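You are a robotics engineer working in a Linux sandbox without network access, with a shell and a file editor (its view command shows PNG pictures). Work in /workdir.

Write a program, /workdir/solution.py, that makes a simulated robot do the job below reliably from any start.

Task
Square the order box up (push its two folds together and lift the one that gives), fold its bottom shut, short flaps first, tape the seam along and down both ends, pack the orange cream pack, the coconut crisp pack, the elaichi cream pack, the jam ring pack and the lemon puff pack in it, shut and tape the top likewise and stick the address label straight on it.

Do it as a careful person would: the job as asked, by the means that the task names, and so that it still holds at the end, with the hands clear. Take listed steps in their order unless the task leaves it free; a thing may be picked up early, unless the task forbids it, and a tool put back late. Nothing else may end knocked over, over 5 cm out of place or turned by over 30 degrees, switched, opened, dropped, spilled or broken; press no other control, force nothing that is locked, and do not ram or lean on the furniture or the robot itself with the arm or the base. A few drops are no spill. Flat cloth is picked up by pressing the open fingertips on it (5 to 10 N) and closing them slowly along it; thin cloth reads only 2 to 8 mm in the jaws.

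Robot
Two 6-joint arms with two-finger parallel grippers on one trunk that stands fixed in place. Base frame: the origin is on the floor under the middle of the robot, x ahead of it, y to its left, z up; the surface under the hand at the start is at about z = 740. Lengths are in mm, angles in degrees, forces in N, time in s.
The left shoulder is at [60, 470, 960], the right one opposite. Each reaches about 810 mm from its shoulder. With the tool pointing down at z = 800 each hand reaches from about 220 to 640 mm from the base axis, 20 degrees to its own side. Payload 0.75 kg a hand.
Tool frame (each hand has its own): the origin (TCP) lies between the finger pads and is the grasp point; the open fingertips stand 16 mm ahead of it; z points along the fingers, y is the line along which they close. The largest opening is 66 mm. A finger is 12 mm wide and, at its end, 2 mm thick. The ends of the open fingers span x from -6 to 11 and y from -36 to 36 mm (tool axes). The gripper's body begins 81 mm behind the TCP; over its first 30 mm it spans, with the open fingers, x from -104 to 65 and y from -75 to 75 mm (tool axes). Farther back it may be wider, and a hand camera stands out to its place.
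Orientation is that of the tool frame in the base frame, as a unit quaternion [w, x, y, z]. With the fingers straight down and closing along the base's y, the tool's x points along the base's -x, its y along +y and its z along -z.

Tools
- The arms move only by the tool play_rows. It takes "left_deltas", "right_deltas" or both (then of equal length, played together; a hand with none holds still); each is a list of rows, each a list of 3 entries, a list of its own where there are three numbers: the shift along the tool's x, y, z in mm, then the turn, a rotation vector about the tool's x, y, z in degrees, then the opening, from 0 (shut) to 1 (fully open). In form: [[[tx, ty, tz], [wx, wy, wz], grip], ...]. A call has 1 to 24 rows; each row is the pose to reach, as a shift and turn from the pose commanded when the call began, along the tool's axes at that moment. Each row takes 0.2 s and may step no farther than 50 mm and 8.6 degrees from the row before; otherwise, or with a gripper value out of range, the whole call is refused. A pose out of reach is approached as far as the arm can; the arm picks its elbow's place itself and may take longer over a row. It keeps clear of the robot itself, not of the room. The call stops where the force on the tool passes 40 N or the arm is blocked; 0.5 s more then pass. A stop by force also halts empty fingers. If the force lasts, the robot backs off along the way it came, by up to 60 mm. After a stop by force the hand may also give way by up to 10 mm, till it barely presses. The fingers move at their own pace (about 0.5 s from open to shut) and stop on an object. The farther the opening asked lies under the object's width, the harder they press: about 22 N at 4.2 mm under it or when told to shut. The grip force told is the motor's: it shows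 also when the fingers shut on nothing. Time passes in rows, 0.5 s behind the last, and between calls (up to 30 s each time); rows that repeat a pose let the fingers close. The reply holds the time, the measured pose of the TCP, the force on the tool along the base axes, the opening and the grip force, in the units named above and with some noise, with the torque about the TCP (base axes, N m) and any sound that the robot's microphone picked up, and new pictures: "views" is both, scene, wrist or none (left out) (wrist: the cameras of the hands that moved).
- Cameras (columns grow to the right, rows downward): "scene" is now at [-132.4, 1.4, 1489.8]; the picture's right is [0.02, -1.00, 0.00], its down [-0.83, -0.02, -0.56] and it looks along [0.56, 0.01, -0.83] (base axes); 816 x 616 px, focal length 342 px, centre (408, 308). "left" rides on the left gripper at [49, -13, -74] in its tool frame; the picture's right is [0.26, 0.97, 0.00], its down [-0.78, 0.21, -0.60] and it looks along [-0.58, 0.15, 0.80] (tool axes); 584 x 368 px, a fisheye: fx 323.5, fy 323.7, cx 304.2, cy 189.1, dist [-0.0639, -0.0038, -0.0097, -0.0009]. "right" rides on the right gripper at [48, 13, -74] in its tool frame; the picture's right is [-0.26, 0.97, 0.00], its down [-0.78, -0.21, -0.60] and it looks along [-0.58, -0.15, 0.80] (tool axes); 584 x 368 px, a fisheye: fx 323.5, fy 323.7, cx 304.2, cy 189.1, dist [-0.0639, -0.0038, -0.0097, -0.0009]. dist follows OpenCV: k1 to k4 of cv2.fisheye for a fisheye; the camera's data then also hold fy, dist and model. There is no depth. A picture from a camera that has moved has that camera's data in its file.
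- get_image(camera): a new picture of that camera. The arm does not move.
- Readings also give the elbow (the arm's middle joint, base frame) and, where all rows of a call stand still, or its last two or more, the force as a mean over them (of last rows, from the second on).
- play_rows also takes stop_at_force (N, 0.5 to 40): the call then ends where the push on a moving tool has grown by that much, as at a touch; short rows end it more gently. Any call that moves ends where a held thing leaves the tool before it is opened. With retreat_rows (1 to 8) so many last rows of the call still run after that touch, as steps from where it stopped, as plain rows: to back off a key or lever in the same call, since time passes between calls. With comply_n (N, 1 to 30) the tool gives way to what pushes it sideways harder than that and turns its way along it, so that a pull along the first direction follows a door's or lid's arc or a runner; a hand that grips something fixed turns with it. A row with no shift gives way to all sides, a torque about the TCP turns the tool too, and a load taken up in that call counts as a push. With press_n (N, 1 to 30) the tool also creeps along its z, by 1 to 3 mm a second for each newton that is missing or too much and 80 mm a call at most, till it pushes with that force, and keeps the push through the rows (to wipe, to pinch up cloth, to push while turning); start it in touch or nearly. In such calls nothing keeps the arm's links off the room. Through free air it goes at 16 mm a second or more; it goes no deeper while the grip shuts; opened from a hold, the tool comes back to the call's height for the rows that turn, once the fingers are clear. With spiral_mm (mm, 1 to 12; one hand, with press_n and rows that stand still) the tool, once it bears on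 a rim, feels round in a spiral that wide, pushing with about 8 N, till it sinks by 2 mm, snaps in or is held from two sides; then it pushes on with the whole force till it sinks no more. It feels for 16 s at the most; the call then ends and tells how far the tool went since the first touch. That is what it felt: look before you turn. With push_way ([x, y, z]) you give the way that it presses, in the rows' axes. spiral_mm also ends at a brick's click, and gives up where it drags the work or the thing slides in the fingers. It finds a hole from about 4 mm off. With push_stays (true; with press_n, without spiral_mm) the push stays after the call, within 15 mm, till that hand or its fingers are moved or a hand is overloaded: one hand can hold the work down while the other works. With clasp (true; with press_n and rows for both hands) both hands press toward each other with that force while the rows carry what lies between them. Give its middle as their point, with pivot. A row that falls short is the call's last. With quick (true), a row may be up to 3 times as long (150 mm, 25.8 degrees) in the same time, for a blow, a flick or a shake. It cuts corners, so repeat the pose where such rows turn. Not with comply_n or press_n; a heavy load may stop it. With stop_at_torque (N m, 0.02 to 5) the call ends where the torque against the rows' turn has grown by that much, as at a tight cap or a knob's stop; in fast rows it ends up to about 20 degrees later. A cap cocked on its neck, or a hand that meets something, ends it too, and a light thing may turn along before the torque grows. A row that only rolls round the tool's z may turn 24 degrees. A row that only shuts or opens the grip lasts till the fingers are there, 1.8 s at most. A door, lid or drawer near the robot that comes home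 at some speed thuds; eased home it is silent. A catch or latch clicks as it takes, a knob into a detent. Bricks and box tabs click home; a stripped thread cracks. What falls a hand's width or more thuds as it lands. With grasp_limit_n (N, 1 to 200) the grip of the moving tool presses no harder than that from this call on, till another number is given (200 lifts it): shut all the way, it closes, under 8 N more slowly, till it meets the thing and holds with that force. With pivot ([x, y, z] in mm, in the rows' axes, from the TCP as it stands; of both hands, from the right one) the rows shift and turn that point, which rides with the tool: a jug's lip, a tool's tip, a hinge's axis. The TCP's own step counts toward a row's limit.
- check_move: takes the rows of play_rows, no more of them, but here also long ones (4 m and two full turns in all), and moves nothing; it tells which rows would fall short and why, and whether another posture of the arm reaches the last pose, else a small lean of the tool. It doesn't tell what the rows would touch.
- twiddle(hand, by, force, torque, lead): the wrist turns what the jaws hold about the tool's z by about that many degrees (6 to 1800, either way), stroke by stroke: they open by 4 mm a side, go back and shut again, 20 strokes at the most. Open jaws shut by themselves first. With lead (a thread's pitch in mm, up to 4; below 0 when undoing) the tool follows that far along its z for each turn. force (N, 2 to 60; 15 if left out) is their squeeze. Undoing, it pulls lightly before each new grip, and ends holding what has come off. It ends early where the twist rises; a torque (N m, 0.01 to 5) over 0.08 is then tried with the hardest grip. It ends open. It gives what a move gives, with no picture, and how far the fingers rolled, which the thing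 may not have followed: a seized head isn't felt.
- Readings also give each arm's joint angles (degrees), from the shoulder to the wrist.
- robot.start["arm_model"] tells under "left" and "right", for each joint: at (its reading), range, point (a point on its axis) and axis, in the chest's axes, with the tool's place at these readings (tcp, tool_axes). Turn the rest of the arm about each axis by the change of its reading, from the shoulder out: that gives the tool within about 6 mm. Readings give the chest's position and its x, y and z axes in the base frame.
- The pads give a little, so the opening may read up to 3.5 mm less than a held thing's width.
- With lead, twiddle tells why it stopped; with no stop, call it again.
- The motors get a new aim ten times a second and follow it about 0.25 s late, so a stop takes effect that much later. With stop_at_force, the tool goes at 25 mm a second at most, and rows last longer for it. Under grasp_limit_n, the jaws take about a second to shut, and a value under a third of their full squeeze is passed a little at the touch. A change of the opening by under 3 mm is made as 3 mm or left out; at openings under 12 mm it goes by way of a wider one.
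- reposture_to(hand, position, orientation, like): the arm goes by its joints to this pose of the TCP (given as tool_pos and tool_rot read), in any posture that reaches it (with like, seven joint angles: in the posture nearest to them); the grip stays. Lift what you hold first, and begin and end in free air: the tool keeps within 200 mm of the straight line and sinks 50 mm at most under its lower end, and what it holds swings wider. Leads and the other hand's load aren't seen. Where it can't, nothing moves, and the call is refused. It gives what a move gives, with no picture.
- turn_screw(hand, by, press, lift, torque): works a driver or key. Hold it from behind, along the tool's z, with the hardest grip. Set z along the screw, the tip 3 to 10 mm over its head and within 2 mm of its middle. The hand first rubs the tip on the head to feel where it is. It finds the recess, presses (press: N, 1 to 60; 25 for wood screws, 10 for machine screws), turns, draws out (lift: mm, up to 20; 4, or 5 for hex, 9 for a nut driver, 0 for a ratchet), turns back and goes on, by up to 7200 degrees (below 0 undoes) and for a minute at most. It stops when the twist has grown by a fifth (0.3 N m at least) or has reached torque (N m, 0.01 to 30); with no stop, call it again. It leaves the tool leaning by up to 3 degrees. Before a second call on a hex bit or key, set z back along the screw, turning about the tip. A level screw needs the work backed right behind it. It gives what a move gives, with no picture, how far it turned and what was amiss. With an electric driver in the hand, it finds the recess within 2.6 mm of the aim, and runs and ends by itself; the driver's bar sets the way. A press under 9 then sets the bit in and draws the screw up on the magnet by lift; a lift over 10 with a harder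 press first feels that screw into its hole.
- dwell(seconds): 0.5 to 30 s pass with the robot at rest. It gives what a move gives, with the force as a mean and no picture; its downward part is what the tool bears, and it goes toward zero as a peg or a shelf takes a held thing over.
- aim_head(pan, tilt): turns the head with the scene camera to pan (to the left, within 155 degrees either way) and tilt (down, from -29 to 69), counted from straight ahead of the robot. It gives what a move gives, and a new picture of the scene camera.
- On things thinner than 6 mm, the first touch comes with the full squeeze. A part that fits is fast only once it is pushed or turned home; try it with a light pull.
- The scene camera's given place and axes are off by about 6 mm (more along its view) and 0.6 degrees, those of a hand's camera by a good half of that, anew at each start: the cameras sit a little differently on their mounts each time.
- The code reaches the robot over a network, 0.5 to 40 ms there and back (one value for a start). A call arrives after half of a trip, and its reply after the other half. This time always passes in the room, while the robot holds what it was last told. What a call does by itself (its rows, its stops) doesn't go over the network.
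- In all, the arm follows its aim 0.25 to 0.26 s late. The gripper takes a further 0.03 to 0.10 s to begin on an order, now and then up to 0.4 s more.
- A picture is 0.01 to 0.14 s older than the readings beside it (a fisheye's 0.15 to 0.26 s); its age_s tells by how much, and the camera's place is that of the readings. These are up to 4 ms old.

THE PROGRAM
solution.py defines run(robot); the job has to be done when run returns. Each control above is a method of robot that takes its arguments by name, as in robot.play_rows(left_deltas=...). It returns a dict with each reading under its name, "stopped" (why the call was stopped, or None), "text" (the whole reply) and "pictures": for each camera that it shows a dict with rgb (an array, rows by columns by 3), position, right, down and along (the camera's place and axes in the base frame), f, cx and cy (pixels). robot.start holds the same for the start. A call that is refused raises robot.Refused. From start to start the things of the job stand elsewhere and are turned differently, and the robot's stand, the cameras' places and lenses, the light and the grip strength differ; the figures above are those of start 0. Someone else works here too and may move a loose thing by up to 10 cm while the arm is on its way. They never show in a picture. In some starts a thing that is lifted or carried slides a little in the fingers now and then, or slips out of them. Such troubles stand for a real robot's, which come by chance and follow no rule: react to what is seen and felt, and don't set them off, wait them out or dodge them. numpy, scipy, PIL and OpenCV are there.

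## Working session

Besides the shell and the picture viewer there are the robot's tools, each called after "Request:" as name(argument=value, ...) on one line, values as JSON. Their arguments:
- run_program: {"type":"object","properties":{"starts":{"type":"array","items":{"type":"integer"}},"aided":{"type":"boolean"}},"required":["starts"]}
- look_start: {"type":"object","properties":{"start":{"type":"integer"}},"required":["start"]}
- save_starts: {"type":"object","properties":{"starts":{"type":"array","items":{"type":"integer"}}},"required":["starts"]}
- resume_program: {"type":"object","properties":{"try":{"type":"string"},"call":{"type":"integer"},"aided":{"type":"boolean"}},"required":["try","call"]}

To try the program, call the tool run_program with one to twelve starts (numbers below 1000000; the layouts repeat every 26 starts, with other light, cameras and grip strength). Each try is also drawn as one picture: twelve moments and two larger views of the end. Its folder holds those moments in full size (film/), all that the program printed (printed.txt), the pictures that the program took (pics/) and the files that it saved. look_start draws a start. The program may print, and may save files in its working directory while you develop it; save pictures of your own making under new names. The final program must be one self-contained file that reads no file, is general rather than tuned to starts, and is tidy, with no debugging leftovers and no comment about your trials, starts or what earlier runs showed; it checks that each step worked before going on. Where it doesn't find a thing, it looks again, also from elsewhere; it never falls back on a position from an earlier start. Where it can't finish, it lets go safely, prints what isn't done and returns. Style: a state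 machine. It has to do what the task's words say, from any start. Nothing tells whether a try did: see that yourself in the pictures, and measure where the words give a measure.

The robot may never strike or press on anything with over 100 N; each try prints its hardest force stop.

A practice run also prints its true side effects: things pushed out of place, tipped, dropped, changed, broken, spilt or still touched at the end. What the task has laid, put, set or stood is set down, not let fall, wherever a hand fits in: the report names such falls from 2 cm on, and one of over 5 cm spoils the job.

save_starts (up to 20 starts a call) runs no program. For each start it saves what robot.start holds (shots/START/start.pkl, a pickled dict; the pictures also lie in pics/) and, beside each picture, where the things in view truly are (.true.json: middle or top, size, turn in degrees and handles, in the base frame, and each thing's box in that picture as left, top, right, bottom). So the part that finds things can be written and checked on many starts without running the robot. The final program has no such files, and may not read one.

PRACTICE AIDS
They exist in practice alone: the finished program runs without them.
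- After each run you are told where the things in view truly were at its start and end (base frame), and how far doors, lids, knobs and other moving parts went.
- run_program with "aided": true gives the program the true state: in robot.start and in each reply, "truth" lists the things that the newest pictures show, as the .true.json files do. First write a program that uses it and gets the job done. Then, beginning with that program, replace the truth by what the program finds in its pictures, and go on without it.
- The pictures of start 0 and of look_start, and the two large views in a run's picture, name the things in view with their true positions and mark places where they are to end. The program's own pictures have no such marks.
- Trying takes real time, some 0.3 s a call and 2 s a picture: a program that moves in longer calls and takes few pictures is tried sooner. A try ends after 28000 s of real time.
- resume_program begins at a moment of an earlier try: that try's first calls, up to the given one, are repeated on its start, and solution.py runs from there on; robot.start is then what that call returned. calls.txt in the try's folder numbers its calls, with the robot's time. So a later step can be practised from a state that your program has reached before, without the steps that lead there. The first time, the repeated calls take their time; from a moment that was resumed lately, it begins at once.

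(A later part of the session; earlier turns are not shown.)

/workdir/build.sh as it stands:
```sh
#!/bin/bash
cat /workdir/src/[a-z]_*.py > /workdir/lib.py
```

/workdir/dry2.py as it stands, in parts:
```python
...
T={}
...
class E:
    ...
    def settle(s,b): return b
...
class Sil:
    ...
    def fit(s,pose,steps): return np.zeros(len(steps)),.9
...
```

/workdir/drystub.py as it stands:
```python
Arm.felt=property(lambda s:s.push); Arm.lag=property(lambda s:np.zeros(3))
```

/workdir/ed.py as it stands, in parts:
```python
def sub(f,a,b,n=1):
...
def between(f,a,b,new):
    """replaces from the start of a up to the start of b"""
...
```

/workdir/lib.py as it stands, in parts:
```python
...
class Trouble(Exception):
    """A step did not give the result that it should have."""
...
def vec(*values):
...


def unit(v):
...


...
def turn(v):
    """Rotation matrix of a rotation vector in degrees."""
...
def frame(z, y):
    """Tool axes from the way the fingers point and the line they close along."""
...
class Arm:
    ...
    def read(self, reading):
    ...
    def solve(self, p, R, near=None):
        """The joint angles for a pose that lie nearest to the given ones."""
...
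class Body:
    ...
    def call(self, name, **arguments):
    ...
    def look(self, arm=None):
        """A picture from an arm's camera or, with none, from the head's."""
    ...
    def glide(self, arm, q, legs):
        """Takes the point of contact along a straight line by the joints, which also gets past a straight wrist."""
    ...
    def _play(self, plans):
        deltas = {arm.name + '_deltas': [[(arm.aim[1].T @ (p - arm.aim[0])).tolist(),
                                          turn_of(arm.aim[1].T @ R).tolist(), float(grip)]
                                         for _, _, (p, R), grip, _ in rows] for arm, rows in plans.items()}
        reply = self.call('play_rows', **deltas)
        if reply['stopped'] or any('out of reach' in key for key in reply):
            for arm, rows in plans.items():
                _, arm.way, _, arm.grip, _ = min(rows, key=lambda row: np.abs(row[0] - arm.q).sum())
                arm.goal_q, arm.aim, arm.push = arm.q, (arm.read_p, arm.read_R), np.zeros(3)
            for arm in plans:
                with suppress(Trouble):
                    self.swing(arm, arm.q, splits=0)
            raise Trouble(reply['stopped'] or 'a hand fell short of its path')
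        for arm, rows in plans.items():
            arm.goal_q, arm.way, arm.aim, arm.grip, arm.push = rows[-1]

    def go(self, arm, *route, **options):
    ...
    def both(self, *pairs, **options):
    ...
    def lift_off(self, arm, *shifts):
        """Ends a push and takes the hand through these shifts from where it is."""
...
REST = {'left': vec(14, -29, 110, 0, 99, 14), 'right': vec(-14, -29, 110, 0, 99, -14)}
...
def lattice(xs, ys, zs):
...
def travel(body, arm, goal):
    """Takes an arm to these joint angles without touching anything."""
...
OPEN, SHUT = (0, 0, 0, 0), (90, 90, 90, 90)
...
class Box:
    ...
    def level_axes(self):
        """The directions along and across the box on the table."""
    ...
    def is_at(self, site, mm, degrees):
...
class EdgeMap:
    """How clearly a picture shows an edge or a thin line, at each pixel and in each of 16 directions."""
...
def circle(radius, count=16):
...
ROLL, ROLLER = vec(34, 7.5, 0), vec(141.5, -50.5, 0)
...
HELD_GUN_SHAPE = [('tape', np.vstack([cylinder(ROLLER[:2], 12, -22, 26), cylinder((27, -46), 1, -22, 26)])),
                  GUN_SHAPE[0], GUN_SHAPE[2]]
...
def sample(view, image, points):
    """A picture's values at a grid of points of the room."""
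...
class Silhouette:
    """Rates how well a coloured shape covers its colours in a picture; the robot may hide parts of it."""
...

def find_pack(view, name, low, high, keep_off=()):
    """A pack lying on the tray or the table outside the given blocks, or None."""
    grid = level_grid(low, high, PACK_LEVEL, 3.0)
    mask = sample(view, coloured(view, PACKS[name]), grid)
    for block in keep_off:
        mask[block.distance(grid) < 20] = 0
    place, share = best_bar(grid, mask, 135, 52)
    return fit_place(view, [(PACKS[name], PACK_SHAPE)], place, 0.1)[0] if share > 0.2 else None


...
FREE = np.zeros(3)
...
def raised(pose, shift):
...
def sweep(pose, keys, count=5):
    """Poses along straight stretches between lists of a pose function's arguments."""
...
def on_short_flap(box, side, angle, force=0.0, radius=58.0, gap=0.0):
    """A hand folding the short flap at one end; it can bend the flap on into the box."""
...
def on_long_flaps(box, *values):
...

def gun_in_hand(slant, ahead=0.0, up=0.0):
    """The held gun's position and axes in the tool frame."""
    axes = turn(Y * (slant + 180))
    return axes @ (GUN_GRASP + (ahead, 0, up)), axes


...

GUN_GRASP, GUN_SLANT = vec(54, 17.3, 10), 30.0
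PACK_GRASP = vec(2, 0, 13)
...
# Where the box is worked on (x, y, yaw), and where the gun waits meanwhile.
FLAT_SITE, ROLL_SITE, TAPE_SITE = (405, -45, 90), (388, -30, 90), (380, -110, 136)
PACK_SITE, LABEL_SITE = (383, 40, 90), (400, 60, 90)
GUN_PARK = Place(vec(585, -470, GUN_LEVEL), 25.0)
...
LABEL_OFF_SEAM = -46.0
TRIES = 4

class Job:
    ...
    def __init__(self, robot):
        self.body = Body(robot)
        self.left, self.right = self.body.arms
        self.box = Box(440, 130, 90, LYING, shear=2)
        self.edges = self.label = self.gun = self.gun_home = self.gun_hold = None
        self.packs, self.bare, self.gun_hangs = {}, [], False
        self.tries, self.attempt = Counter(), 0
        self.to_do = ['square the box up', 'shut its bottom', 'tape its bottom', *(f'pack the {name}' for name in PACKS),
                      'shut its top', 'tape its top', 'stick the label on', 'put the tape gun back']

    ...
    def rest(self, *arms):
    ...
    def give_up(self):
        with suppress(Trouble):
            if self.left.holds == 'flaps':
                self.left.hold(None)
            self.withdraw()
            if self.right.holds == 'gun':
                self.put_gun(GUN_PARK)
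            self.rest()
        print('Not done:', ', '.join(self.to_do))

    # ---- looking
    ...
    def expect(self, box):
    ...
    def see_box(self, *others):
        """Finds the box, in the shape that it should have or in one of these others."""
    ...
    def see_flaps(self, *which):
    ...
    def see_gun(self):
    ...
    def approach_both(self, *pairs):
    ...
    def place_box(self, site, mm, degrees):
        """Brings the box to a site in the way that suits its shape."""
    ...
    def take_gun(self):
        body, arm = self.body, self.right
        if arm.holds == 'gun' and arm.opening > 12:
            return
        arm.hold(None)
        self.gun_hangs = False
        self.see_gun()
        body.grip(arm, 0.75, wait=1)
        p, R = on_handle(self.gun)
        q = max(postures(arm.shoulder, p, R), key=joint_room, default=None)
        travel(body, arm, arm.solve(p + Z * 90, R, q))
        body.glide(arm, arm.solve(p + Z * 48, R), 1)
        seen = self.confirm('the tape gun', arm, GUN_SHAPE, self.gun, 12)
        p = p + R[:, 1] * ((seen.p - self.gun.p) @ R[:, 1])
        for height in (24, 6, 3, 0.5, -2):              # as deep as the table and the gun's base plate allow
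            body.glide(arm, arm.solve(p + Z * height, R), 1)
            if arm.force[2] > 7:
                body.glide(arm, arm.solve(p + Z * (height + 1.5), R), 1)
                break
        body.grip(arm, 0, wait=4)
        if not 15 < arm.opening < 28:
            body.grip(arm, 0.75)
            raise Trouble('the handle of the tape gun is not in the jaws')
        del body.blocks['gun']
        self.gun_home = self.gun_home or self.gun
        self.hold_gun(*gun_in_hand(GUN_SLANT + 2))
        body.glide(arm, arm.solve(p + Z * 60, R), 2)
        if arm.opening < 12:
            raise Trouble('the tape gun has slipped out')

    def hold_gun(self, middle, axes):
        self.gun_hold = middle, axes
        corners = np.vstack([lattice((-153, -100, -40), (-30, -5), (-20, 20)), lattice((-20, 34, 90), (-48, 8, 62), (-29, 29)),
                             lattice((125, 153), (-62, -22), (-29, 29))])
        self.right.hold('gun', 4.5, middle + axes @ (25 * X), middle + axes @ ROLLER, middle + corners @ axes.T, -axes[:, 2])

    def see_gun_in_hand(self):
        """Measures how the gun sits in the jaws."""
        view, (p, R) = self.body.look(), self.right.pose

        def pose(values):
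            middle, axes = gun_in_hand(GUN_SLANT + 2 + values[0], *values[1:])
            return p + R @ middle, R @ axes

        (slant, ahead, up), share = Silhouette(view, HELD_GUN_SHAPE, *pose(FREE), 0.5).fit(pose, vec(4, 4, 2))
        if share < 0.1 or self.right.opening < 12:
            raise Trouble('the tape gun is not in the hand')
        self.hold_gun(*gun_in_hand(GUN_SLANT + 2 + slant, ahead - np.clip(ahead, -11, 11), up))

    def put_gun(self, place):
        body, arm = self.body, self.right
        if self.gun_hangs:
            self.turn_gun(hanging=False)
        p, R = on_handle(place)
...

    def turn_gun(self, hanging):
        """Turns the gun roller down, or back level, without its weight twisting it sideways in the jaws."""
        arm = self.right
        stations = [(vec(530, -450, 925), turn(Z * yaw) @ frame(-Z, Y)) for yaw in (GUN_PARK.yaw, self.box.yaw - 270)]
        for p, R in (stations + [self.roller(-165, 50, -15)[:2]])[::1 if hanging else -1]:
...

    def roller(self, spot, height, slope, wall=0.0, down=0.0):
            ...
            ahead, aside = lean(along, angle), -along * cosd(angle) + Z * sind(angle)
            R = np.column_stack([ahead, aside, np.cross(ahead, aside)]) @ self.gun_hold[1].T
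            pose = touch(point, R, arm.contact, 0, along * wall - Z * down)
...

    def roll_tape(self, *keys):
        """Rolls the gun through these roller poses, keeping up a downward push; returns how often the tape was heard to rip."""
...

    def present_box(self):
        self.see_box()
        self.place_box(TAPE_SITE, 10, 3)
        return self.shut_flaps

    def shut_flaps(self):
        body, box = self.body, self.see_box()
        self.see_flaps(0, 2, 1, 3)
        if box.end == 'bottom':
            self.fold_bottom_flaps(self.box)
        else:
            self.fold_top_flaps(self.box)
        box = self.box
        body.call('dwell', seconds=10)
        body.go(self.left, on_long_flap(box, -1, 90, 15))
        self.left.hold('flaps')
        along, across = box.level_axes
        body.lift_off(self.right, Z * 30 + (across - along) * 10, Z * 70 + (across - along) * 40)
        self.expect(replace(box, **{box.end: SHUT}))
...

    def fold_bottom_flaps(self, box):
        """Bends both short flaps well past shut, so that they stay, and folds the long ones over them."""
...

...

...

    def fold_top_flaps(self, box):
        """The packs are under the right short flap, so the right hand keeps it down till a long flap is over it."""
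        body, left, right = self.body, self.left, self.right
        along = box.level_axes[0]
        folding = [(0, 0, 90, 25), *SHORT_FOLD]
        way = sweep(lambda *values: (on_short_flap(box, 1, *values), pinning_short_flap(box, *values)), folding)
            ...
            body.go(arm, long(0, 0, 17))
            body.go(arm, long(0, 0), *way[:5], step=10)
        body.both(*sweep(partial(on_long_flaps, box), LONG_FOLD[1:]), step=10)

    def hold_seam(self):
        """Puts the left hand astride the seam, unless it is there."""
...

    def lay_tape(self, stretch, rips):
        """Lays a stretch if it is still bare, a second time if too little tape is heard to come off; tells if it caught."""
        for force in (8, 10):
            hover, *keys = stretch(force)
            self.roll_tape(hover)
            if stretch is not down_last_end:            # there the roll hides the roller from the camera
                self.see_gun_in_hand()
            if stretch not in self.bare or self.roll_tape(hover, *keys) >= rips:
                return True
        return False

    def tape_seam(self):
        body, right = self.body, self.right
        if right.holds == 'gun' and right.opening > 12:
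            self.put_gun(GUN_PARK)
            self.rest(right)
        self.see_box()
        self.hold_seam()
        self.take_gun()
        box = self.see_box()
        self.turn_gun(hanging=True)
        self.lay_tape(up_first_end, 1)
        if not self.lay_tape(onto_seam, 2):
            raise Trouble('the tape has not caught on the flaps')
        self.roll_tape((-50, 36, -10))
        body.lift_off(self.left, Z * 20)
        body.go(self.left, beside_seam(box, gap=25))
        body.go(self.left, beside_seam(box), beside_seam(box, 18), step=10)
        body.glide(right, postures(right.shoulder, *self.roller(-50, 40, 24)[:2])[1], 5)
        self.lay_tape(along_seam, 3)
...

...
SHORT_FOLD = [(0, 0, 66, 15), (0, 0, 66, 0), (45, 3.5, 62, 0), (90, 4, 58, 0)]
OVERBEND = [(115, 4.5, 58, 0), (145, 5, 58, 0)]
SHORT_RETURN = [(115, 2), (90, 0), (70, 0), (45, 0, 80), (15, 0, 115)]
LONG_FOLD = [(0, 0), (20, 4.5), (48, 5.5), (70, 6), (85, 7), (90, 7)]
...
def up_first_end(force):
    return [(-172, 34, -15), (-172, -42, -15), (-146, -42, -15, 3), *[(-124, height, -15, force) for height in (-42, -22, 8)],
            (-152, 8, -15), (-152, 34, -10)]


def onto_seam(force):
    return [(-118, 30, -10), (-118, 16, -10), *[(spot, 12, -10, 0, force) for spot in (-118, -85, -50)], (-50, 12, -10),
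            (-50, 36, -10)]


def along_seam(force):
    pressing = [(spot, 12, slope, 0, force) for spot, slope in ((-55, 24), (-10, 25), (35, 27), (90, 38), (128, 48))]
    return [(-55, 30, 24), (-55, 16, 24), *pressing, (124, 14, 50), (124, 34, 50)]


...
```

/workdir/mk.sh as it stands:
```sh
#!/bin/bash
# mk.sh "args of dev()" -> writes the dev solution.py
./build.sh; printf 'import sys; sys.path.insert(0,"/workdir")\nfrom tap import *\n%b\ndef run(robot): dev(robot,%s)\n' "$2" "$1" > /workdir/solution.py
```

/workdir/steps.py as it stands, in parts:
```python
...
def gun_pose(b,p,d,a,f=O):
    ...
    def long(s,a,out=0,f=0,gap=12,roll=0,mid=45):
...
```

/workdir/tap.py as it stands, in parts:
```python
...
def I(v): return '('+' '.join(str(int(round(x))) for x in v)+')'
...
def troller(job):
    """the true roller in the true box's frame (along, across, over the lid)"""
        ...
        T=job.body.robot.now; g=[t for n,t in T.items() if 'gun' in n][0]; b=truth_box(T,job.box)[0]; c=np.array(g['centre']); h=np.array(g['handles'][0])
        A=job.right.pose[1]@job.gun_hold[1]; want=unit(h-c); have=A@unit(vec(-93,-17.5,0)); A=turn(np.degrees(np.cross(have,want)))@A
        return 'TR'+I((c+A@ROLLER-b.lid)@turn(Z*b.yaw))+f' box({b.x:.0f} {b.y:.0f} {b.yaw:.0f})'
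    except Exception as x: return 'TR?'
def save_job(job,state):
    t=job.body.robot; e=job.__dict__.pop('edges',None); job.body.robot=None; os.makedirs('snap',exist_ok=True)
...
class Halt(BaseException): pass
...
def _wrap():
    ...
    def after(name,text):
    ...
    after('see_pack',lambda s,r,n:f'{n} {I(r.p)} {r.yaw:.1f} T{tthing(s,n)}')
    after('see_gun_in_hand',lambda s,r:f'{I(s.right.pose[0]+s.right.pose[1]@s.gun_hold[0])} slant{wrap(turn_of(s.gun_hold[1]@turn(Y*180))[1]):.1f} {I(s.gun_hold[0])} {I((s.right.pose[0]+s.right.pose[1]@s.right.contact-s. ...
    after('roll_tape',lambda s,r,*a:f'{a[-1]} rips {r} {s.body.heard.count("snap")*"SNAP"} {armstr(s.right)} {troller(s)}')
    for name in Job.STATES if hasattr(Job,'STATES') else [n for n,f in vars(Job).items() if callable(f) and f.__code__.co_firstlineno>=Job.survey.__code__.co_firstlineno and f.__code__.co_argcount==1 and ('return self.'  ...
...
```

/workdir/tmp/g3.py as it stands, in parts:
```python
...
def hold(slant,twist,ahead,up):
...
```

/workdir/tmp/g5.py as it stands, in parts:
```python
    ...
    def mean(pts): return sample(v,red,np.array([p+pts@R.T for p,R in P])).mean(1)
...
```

```bash
cd /workdir && cat ed.py && python - <<'E'
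from ed import *
between('h','    def see_gun_in_hand(self):','    def put_gun(self, place):','''    def gun_pose(self, seat):
        (p, R), (middle, axes) = self.right.pose, gun_in_hand(*seat)
        return p + R @ middle, R @ axes

    def see_gun_in_hand(self):
        """Measures how the gun sits in the jaws."""
        def pose(values):
            return self.gun_pose(GUN_SEAT + (values[0], values[1], 0, values[2]))

        (slant, ahead, up), share = Silhouette(self.body.look(), HELD_GUN_SHAPE, *pose(FREE), 0.5).fit(pose, vec(4, 4, 2))
        if share < 0.1 or self.right.opening < 12 or slant > 12 or abs(up) > 16:
            raise Trouble('the tape gun has slipped')
        self.hold_gun(GUN_SEAT + (slant, ahead - np.clip(ahead, -5, 13), 0, up))

    def see_roller(self):
        """Measures box and gun anew after a push; gives how far the roller has been twisted back."""
        view = self.body.look()
        self.expect(EdgeMap(view).settle(self.box))
        slant, aside = find_roller(view, lambda slant, aside: self.gun_pose(self.gun_seat + (slant, aside / 6, aside, 0)))
        self.hold_gun(self.gun_seat + (slant, 0, 0, 0))
        return aside

''')
sub('h','''    def hold_gun(self, middle, axes):
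        self.gun_hold = middle, axes
''','''    def hold_gun(self, seat):
        self.gun_seat, (middle, axes) = seat, gun_in_hand(*seat)
''')
sub('h','''        self.hold_gun(*gun_in_hand(GUN_SLANT + 2))
        body.glide(arm, arm.solve(p + Z * 60, R), 2)
        if arm.opening < 12:
            raise Trouble('the tape gun has slipped out')
''','''        self.hold_gun(GUN_SEAT)
        body.glide(arm, arm.solve(p + Z * 60, R), 2)
        self.see_gun_in_hand()
''')
sub('h','''        if arm.holds == 'gun' and arm.opening > 12:
            return
        arm.hold(None)
        self.gun_hangs = False
        self.see_gun()
''','''        self.put_gun_aside()
        self.see_gun()
''')
sub('h','''    def turn_gun(self, hanging):''','''    def put_gun_aside(self):
        if self.right.holds == 'gun':
            if self.right.opening > 12:
                self.put_gun(GUN_PARK if self.gun_hangs else self.gun)
            self.right.hold(None)
            self.gun_hangs = False
            self.rest(self.right)

    def turn_gun(self, hanging):''')
sub('h','self.gun_home = self.gun_hold = None','self.gun_home = self.gun_seat = None')
sub('h','@ self.gun_hold[1].T','@ gun_in_hand(*self.gun_seat)[1].T')
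sub('h','''                with suppress(Trouble):
                    travel(self.body, arm, REST[arm.name])
''','''                if arm.holds != 'gun':
                    with suppress(Trouble):
                        self.rest(arm)
''')
sub('h','''            if self.right.holds == 'gun':
                self.put_gun(GUN_PARK)
            self.rest()
        print''','''            self.put_gun_aside()
            self.rest()
        print''')
between('h','    def lay_tape(self, stretch, rips):','        self.lay_tape(up_first_end, 1)','''    def lay_tape(self, stretch, rips):
        """Lays a stretch if it is still bare, a second time if too little tape is heard to come off; tells if it caught."""
        for force in (8, 10):
            hover, *keys = stretch(force)
            self.roll_tape(hover)
            if stretch is up_first_end:
                self.see_gun_in_hand()
            elif stretch is onto_seam:
                twisted = self.see_roller()
                keys = [(spot + twisted, *more) for spot, *more in keys]
            elif stretch is along_seam:
                self.see_roller()
            if stretch not in self.bare or self.roll_tape(*keys) >= rips:
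                return True
        return False

    def tape_seam(self):
        body, right = self.body, self.right
        self.put_gun_aside()
        if not self.see_box().is_at(TAPE_SITE, 50, 6):
            self.release_flaps()
            if getattr(self.see_box(self.box.ajar), self.box.end) != SHUT:
                return self.present_box
            self.place_box(TAPE_SITE, 15, 3)
        self.hold_seam()
        self.take_gun()
        box = self.see_box()
        self.turn_gun(hanging=True)
''')
sub('h','''        if self.left.holds == 'flaps':
            self.left.hold(None)
            self.body.lift_off(self.left, Z * 50)
        self.rest(self.left)
        if self.right.holds == 'gun':
            self.put_gun(GUN_PARK)
        self.rest()
''','''        self.release_flaps()
        self.put_gun_aside()
        self.rest()
''')
sub('h','''    def lay_tape(self''','''    def release_flaps(self):
        if self.left.holds == 'flaps':
            self.left.hold(None)
            self.body.lift_off(self.left, Z * 50)
        self.rest(self.left)

    def lay_tape(self''')
sub('h','''FLAT_SITE, ROLL_SITE, TAPE_SITE = (405, -45, 90), (388, -30, 90), (380, -110, 136)''','''FLAT_SITE, ROLL_SITE, FOLD_SITE, TAPE_SITE = (405, -45, 90), (388, -30, 90), (380, -110, 136), (384, -113, 143)''')
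sub('h','''        self.place_box(TAPE_SITE, 10, 3)''','''        self.place_box(FOLD_SITE, 10, 3)''')
sub('h','TRIES = 4','TRIES = 6')
sub('h','''    return [(-172, 34, -15), (-172, -42, -15)''','''    return [(-172, 34, -15), (-172, 30, -15), (-172, -42, -15)''')
sub('h','''    return [(-118, 30, -10), (-118, 16, -10), *[(spot, 12, -10, 0, force) for spot in (-118, -85, -50)], (-50, 12, -10),
            (-50, 36, -10)]''','''    pressing = [(spot, 12, -10, 0, force) for spot in (-116, -88, -60)]
    return [(-116, 34, -10), (-116, 30, -10), (-116, 16, -10), *pressing, (-60, 12, -10), (-60, 36, -10)]''')
sub('h','''    return [(-55, 30, 24), (-55, 16, 24), *pressing''','''    return [(-55, 34, 24), (-62, 30, 24), (-62, 16, 24), *pressing''')
sub('h','((-55, 24), (-10, 25)','((-62, 24), (-10, 25)')
sub('g','''def gun_in_hand(slant, ahead=0.0, up=0.0):
    """The held gun's position and axes in the tool frame."""
    axes = turn(Y * (slant + 180))
    return axes @ (GUN_GRASP + (ahead, 0, up)), axes
''','''def gun_in_hand(slant, *shift):
    """The held gun's position and axes in the tool frame, from its seat: its slant and its shift along its own axes."""
    axes = turn(Y * (slant + 180))
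    return axes @ (GUN_GRASP + shift), axes
''')
sub('g','GUN_GRASP, GUN_SLANT = vec(54, 17.3, 10), 30.0','GUN_GRASP, GUN_SLANT, GUN_SEAT = vec(54, 17.3, 10), 30.0, vec(33, 0, 0, 0)')
sub('f','''def find_pack(view''','''def find_roller(view, pose):
    """The slant and the sideways shift with which pose() puts the roller's black end face on a dark spot; else zeros."""
    face = ROLLER + 27 * Z + np.vstack([circle(3, 8), circle(8, 8)])
    tries = lattice(np.arange(-9, 9.1, 0.4), range(-36, 37, 3), [0])[:, :2]
    poses, red = [pose(*values) for values in tries], np.log(view.rgb[..., 0].astype(np.float32) + 8)
    inner, middle, outer = (sample(view, red, np.array([p + (face + Z * side) @ R.T for p, R in poses])).mean(1)
                            for side in (-8, 0, 8))
    contrast = np.minimum(inner, outer) - middle - ((tries / (30, 100)) ** 2).sum(1)
    return tries[contrast.argmax()] * (contrast.max() > 0.2)


def find_pack(view''')
# flaps
between('h','    def shut_flaps(self):','        body.call(\'dwell\', seconds=10)','''    def shut_flaps(self):
        body = self.body
        self.see_box(self.box.ajar)
        front, back, *short = self.see_flaps(0, 2, 1, 3)
        if max(front, back) < 35 and self.box.end == 'top':
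            self.pin_short_flaps(self.box)
        else:
            if max(front, back) < 35 and min(short) < 80:
                self.bend_short_flaps(self.box)
            self.start_long_flaps(self.box)
        box = self.box
        body.both(*sweep(partial(on_long_flaps, box), LONG_FOLD[1:]), step=10)
''')
between('h','    def fold_bottom_flaps(self, box):','        body, left, right = self.body, self.left, self.right\n        along = box.level_axes[0]\n        folding','''    def bend_short_flaps(self, box):
        """Bends both short flaps of the empty box well past shut, so that they stay."""
        def short(*values):
            return [on_short_flap(box, side, *values) for side in (1, -1)]

        way = sweep(short, [(0, 0, 90, 25), *SHORT_FOLD, *OVERBEND])
        self.approach_both(short(0, 0, 90, 25), *way)
        self.body.both(*way, step=10)
        self.body.call('dwell', seconds=20)
        self.body.both(*[short(*key) for key in SHORT_RETURN], step=15)
        self.expect(replace(box, bottom=(0, 88, 0, 88)))
        self.rest()
        self.see_box()
        if min(self.see_flaps(1, 3)) < 78:
            raise Trouble('a short flap has sprung back')

    def start_long_flaps(self, box):
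        beside, way = on_long_flaps(box, 0, 0, 17), sweep(partial(on_long_flaps, box), LONG_FOLD)
        self.approach_both([raised(pose, Z * 40) for pose in beside], beside, *way)
        self.body.both(beside)
        self.body.both(on_long_flaps(box, 0), *way[:5], step=10)

    def pin_short_flaps(self, box):
        """The packs are under the right short flap, so the right hand keeps it down till a long flap is over it."""
''')
sub('h','''            body.go(arm, long(0, 0), *way[:5], step=10)
        body.both(*sweep(partial(on_long_flaps, box), LONG_FOLD[1:]), step=10)
''','''            body.go(arm, long(0, 0), *way[:5], step=10)
''')
sub('h','''    def present_box(self):
        self.see_box()''','''    def present_box(self):
        self.see_box()''')
E
sed -i 's/A=job.right.pose\[1\]@job.gun_hold\[1\]/A=job.right.pose[1]@gun_in_hand(*job.gun_seat)[1]/' tap.py
python - <<'E'
s=open('/workdir/tap.py').read()
i=s.index("    after('see_gun_in_hand'"); j=s.index("    after('roll_tape'")
s=s[:i]+"""    after('see_gun_in_hand',lambda s,r:f'seat{s.gun_seat} T{tseat(s)} {I((s.right.pose[0]+s.right.pose[1]@s.right.contact-s.box.lid)@turn(Z*s.box.yaw))} {troller(s)}')
    after('see_roller',lambda s,r:f'seat{s.gun_seat} aside {r:.0f} T{tseat(s)} {I((s.right.pose[0]+s.right.pose[1]@s.right.contact-s.box.lid)@turn(Z*s.box.yaw)-r*X)} {troller(s)}')
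"""+s[j:]
s=s.replace("def save_job(",'''def tseat(job):
    try:
        g=[t for n,t in job.body.robot.now.items() if 'gun' in n][0]; c=np.array(g['centre']); h=np.array(g['handles'][0]); p,R=job.right.pose; A=R@gun_in_hand(35,0,0,0)[1]
        for _ in range(3): A=turn(np.degrees(np.cross(A@unit(vec(-93,-17.5,0)),unit(h-c))))@A
        u=(R.T@A)[:,0]; return I([np.degrees(np.arctan2(u[2],-u[0])),*(A.T@(c-p)-GUN_GRASP)])+f'tw{np.degrees(np.arcsin(u[1])):.0f}'
    except Exception: return '?'
def save_job(''')
open('/workdir/tap.py','w').write(s)
E
./build.sh; cat dry2.py | head -70
```

```text
def sub(f,a,b,n=1):
    import glob
    f=glob.glob(f'/workdir/src/{f}_*.py')[0] if len(f)==1 else f
    s=open(f).read(); assert s.count(a)>=1,(f,a); assert n==0 or s.count(a)==n,(f,a,s.count(a)); open(f,'w').write(s.replace(a,b))
def between(f,a,b,new):
    """replaces from the start of a up to the start of b"""
    import glob
    f=glob.glob(f'/workdir/src/{f}_*.py')[0] if len(f)==1 else f
    s=open(f).read(); assert s.count(a)==1,(f,a,s.count(a)); i=s.index(a); j=s.index(b,i+1) if b else len(s); open(f,'w').write(s[:i]+new+s[j:])
"""kinematic dry run of the whole job with stubbed vision: python dry2.py start [noise seed]"""
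import sys,os,json,traceback; sys.path.insert(0,'/workdir')
from tap import *
import tap,lib
tap.DRY[0]=True
S=int(sys.argv[1]); NOISE=float(sys.argv[2]) if len(sys.argv)>2 else 0; rnd=np.random.default_rng(int(sys.argv[3]) if len(sys.argv)>3 else S)
st=pickle.load(open(f'/workdir/shots/{S}/start.pkl','rb'))
import glob
T={}
for f in glob.glob(f'/workdir/shots/{S}/**/*.true.json',recursive=True):
    j=json.load(open(f)); j=j if isinstance(j,list) else j.get('things',j)
    T.update({t['name']:t for t in j})
def cen(t): return np.array(t.get('centre') or t.get('middle') or t.get('top'),float)
def stack(): return [t.name for t in traceback.extract_stack()]
class Fake:
    class Refused(Exception): pass
    def __init__(s):
        s.r={k:v for k,v in st.items() if k!='pictures'}; s.r['stopped']=None; s.start=dict(s.r); s.t=0
        s.arms={n:Arm(n,s.start) for n in('left','right')}; s.aim={n:a.aim for n,a in s.arms.items()}; s.q={n:a.motors for n,a in s.arms.items()}; s.low={}; s.w={'left':0,'right':0}
    def check(s):
        b=tap.JOB[0].body; P={a.name:outline(a,s.q[a.name]) for a in b.arms}
        A=np.vstack([p for p,_ in P.values()]); r=np.concatenate([r for _,r in P.values()])
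        vals=[('hands',(cdist(P['left'][0],P['right'][0])-P['left'][1][:,None]-P['right'][1]).min()),('table',(A[:,2]-r).min()-740),('stand',(FURNITURE[1].distance(A)-r).min()),('pitch',min(abs(q[4]) for q in s.q.values())),('room',min(joint_room(q) for q in s.q.values())),('torqueL',-abs(b.left.torque(s.q['left'])[1])*10),('torque',-abs(b.right.torque(s.q['right'])[1])*10)]
        vals+=[(k,(bl.distance(A)-r).min()) for k,bl in b.blocks.items() if k in('feeder','leaflet')]
        st_=[n for n in stack() if n in STATES][-1:]
        for k,v in vals:
            k=(k,)+tuple(st_)
            if v<s.low.get(k,(1e9,))[0]: s.low[k]=(round(float(v)),where(),[I(chain(a.shoulder,s.q[a.name])[0]) for a in b.arms])
    def put(s,name,p,R,near):
        a=getattr(tap.JOB[0],name); qs=postures(a.shoulder,p,R)
        if not qs: say('OUT OF REACH',name,I(p),where()); return
        q=min(qs,key=lambda q:np.abs(q-near).sum()); s.q[name]=q
        q=q+SAG+SAG_PER_NM*a.torque(q); p,R=chain(a.shoulder,q)[:2]
        s.r[name+'_joint angles']=np.insert(q*a.signs,2,0).tolist(); s.r[name+'_tool_pos']=p.tolist(); s.r[name+'_tool_rot']=to_quat(R)
    def reply(s,**k): s.r['time']=s.t; return dict(s.r,**k)
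    def play_rows(s,**k):
        Q={}; K=stack()
        for name in s.arms:
            rows=k.get(name+'_deltas')
            if not rows: continue
            p0,R0=s.aim[name]; last=(p0,R0); n=len(rows)
            for t,w,g in rows:
                p,R=p0+R0@t,R0@turn(w); d=turn_of(last[1].T@R)
                if np.linalg.norm(p-last[0])>50 or np.linalg.norm(d)>8.6: raise s.Refused(f'step {np.linalg.norm(p-last[0]):.0f} mm {np.linalg.norm(d):.1f} deg')
                last=(p,R); s.put(name,p,R,s.q[name]); Q.setdefault(name,[]).append(s.q[name])
            s.aim[name]=last
            w=22 if 'take_gun' in K else 46 if 'take_pack' in K else 3 if 'carry_box' in K else s.w[name]
            s.w[name]=w if 66*g<w else 0; s.r[name+'_opening']=max(66*g,s.w[name])
        for i in range(0,n,2):
            for name in Q: s.q[name]=Q[name][i]
            s.check()
        s.t+=n*.2+.5; return s.reply(heard='rip') if 'roll_tape' in K else s.reply()
    def reposture_to(s,hand,position,orientation,like):
        s.aim[hand]=(np.array(position),from_quat(orientation)); s.put(hand,*s.aim[hand],np.array(like)[[0,1,3,4,5,6]]*s.arms[hand].signs); s.t+=3; s.check(); return s.reply()
    def dwell(s,seconds): s.t+=seconds; return s.reply()
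    def aim_head(s,**k): return s.reply()
    def get_image(s,camera):
        return s.reply(pictures={camera:dict(rgb=np.zeros((4,4,3),np.uint8),position=[0,0,1500],right=[0,-1,0],down=[-1,0,0],along=[0,0,-1],f=330,cx=292,cy=184)})
def thing(k): return next(t for n,t in T.items() if n==k)
moved=[None]
class E:
    def __init__(s,v): s.view=v
    def search(s,box,*a):
        job=tap.JOB[0]; K=stack()
        if 'survey' in K:
            t=thing('order box'); return replace(box,x=cen(t)[0],y=cen(t)[1],yaw=t['yaw']%180)
        key=(box.roll,box.shear,box.bottom,box.top,round(box.x),round(box.y))
        if 'approach' not in K and box is job.box and key!=moved[0]:
            box=replace(box,x=box.x+rnd.uniform(-1,1)*8*NOISE,y=box.y+rnd.uniform(-1,1)*8*NOISE,yaw=box.yaw+rnd.uniform(-1,1)*3*NOISE)
            moved[0]=(box.roll,box.shear,box.bottom,box.top,round(box.x),round(box.y))
```

```bash
cd /workdir && python - <<'E'
from ed import *
sub('h','''        arm = self.right
        stations =''','''        arm, self.gun_hangs = self.right, True
        stations =''')
E
./build.sh; sed -n 70,120p dry2.py
```

```text
            moved[0]=(box.roll,box.shear,box.bottom,box.top,round(box.x),round(box.y))
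        return box
    def rate(s,b): j=tap.JOB[0].box; return -abs(b.roll-j.roll)-abs(b.shear-j.shear)
    def clarity(s,b): return .2
    def settle(s,b): return b
    def fit_flaps(s,b,*a): return b
    def fit_shear(s,b,a): return b
lib.EdgeMap=E
lib.white_balance=lambda v:np.ones(3); lib.calibrate=lambda *a:None
lib.find_label=lambda v:Place(cen(thing('address label'))*(1,1,0)+Z*LABEL_LEVEL,wrap(thing('address label')['yaw'],90))
g=dict(centre=[rnd.uniform(409,474),rnd.uniform(-343,-203),769],yaw=rnd.uniform(-25,25))
T.setdefault('order box',dict(centre=[476,193,742],yaw=-80))
lib.find_gun=lambda v:tap.JOB[0].gun or Place(cen(g)*(1,1,0)+Z*GUN_LEVEL,g['yaw'])
lib.find_pack=lambda v,name,*a:Place(cen(thing(name))*(1,1,0)+Z*PACK_LEVEL,thing(name)['yaw'])
lib.fit_place=lambda v,sh,p,*a:(p,.9); lib.taped=lambda v,s,a:np.ones(len(s),bool)
class Sil:
    def __init__(s,*a): pass
    def fit(s,pose,steps): return np.zeros(len(steps)),.9
lib.Silhouette=Sil
if os.path.exists('/workdir/drystub.py'): exec(open('/workdir/drystub.py').read())
os.makedirs(f'/workdir/tmp/dry{S}',exist_ok=True); os.chdir(f'/workdir/tmp/dry{S}')
f=Fake(); job=dev(f,troubles=int(os.environ.get('TR',0)))
out=open('out.txt').read().splitlines()
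print('\n'.join(l[:200] for l in out if not l.startswith('    ') or os.environ.get('V') or 'File' in l) if not os.environ.get('Q') else '\n'.join(l[:200] for l in out if '!!' in l or 'END' in l or 'Error' in l or 'OUT OF' in l))
lim=dict(hands=15,table=0,stand=15,pitch=6,room=4,torque=-100,torqueL=-100,feeder=8,leaflet=15)
for k,v in f.low.items():
    if v[0]<lim[k[0]]: print('LOW',k,v)
```

```bash
cd /workdir && sed -i 's/^lib.Silhouette=Sil/lib.Silhouette=Sil; lib.find_roller=lambda v,p:np.array([rnd.uniform(-2,6),rnd.uniform(0,20)])/' dry2.py && nproc && for s in 0 2 3; do (Q=1 python dry2.py $s 1 > tmp/d$s.txt 2>&1 &) ; done; sleep 100; cat tmp/d0.txt tmp/d2.txt tmp/d3.txt | cut -c1-220
```

```text
2
The box is packed, taped and labelled.
  !! 893 The box is packed, taped and labelled.
END 893 t=1724 real=16
LOW ('hands', 'tape_seam') (8, 'tape_seam:1793/lay_tape:1767/roll_tape:1547', ['(371 7 932)', '(185 109 1030)'])
LOW ('pitch', 'tape_seam') (5, 'tape_seam:1790/glide:344', ['(360 6 844)', '(391 -163 1100)'])
LOW ('torque', 'tape_seam') (-107, 'tape_seam:1793/lay_tape:1767/roll_tape:1547', ['(371 7 932)', '(185 109 1030)'])
LOW ('table', 'check_tape') (-26, 'check_tape:1799/put_gun_aside:1516/put_gun:1505/glide:344', ['(254 519 1101)', '(553 -510 770)'])
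LOW ('pitch', 'check_tape') (5, 'check_tape:1799/put_gun_aside:1516/put_gun:1499/turn_gun:1526', ['(254 519 1101)', '(435 1 1221)'])
LOW ('feeder', 'take_label') (-20, 'take_label:1901', ['(254 519 1101)', '(628 -188 848)'])
LOW ('table', 'return_gun') (-2, 'return_gun:1938/put_gun:1505/glide:344', ['(254 519 1101)', '(400 -295 766)'])
The box is packed, taped and labelled.
  !! 897 The box is packed, taped and labelled.
END 897 t=1736 real=16
LOW ('table', 'park_gun') (-1, 'park_gun:1581/take_gun:1454/glide:344', ['(257 520 1106)', '(381 -332 758)'])
LOW ('pitch', 'park_gun') (5, 'park_gun:1581/take_gun:1465/glide:344', ['(257 520 1106)', '(382 -330 828)'])
LOW ('pitch', 'stand_bottom_up') (3, 'stand_bottom_up:1648/roll_box:1432/approach_both:1360/approach:1352', ['(418 128 907)', '(555 -462 995)'])
LOW ('hands', 'tape_seam') (10, 'tape_seam:1791/lay_tape:1767/roll_tape:1547', ['(379 -2 939)', '(251 7 1129)'])
LOW ('pitch', 'tape_seam') (2, 'tape_seam:1790/glide:344', ['(379 -2 939)', '(369 -190 1179)'])
LOW ('torque', 'tape_seam') (-107, 'tape_seam:1793/lay_tape:1767/roll_tape:1547', ['(381 16 844)', '(151 131 969)'])
LOW ('table', 'check_tape') (-5, 'check_tape:1799/put_gun_aside:1516/put_gun:1505/glide:344', ['(254 519 1101)', '(553 -510 770)'])
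LOW ('feeder', 'take_label') (-20, 'take_label:1901', ['(254 519 1101)', '(641 -185 848)'])
LOW ('pitch', 'return_gun') (1, 'return_gun:1938/put_gun:1503/glide:344', ['(254 519 1101)', '(381 -331 819)'])
The box is packed, taped and labelled.
  !! 896 The box is packed, taped and labelled.
END 896 t=1732 real=16
LOW ('table', 'park_gun') (-1, 'park_gun:1581/take_gun:1454/glide:344', ['(257 520 1106)', '(369 -340 758)'])
LOW ('pitch', 'park_gun') (5, 'park_gun:1581/take_gun:1465/glide:344', ['(257 520 1106)', '(370 -339 827)'])
LOW ('pitch', 'stand_bottom_up') (2, 'stand_bottom_up:1648/roll_box:1432/approach_both:1360/approach:1352', ['(564 390 1000)', '(254 -518 1101)'])
LOW ('hands', 'tape_seam') (10, 'tape_seam:1791/lay_tape:1767/roll_tape:1547', ['(373 -4 944)', '(244 -3 1129)'])
LOW ('pitch', 'tape_seam') (0, 'tape_seam:1790/glide:344', ['(373 -4 944)', '(368 -191 1177)'])
LOW ('torque', 'tape_seam') (-108, 'tape_seam:1793/lay_tape:1767/roll_tape:1547', ['(382 12 843)', '(149 121 961)'])
LOW ('table', 'check_tape') (-29, 'check_tape:1799/put_gun_aside:1516/put_gun:1505/glide:344', ['(254 519 1101)', '(553 -510 770)'])
LOW ('torque', 'check_tape') (-101, 'check_tape:1798/release_flaps:1753/rest:1281', ['(254 519 1101)', '(156 106 1117)'])
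LOW ('feeder', 'take_label') (-20, 'take_label:1901', ['(254 519 1101)', '(639 -190 848)'])
LOW ('table', 'return_gun') (-1, 'return_gun:1938/put_gun:1505/glide:344', ['(254 519 1101)', '(369 -340 766)'])
LOW ('pitch', 'return_gun') (1, 'return_gun:1938/put_gun:1511/glide:344', ['(254 519 1101)', '(374 -339 829)'])
```

```bash
cd /workdir && ./mk.sh "troubles=6"
```

```text
(no output)
```

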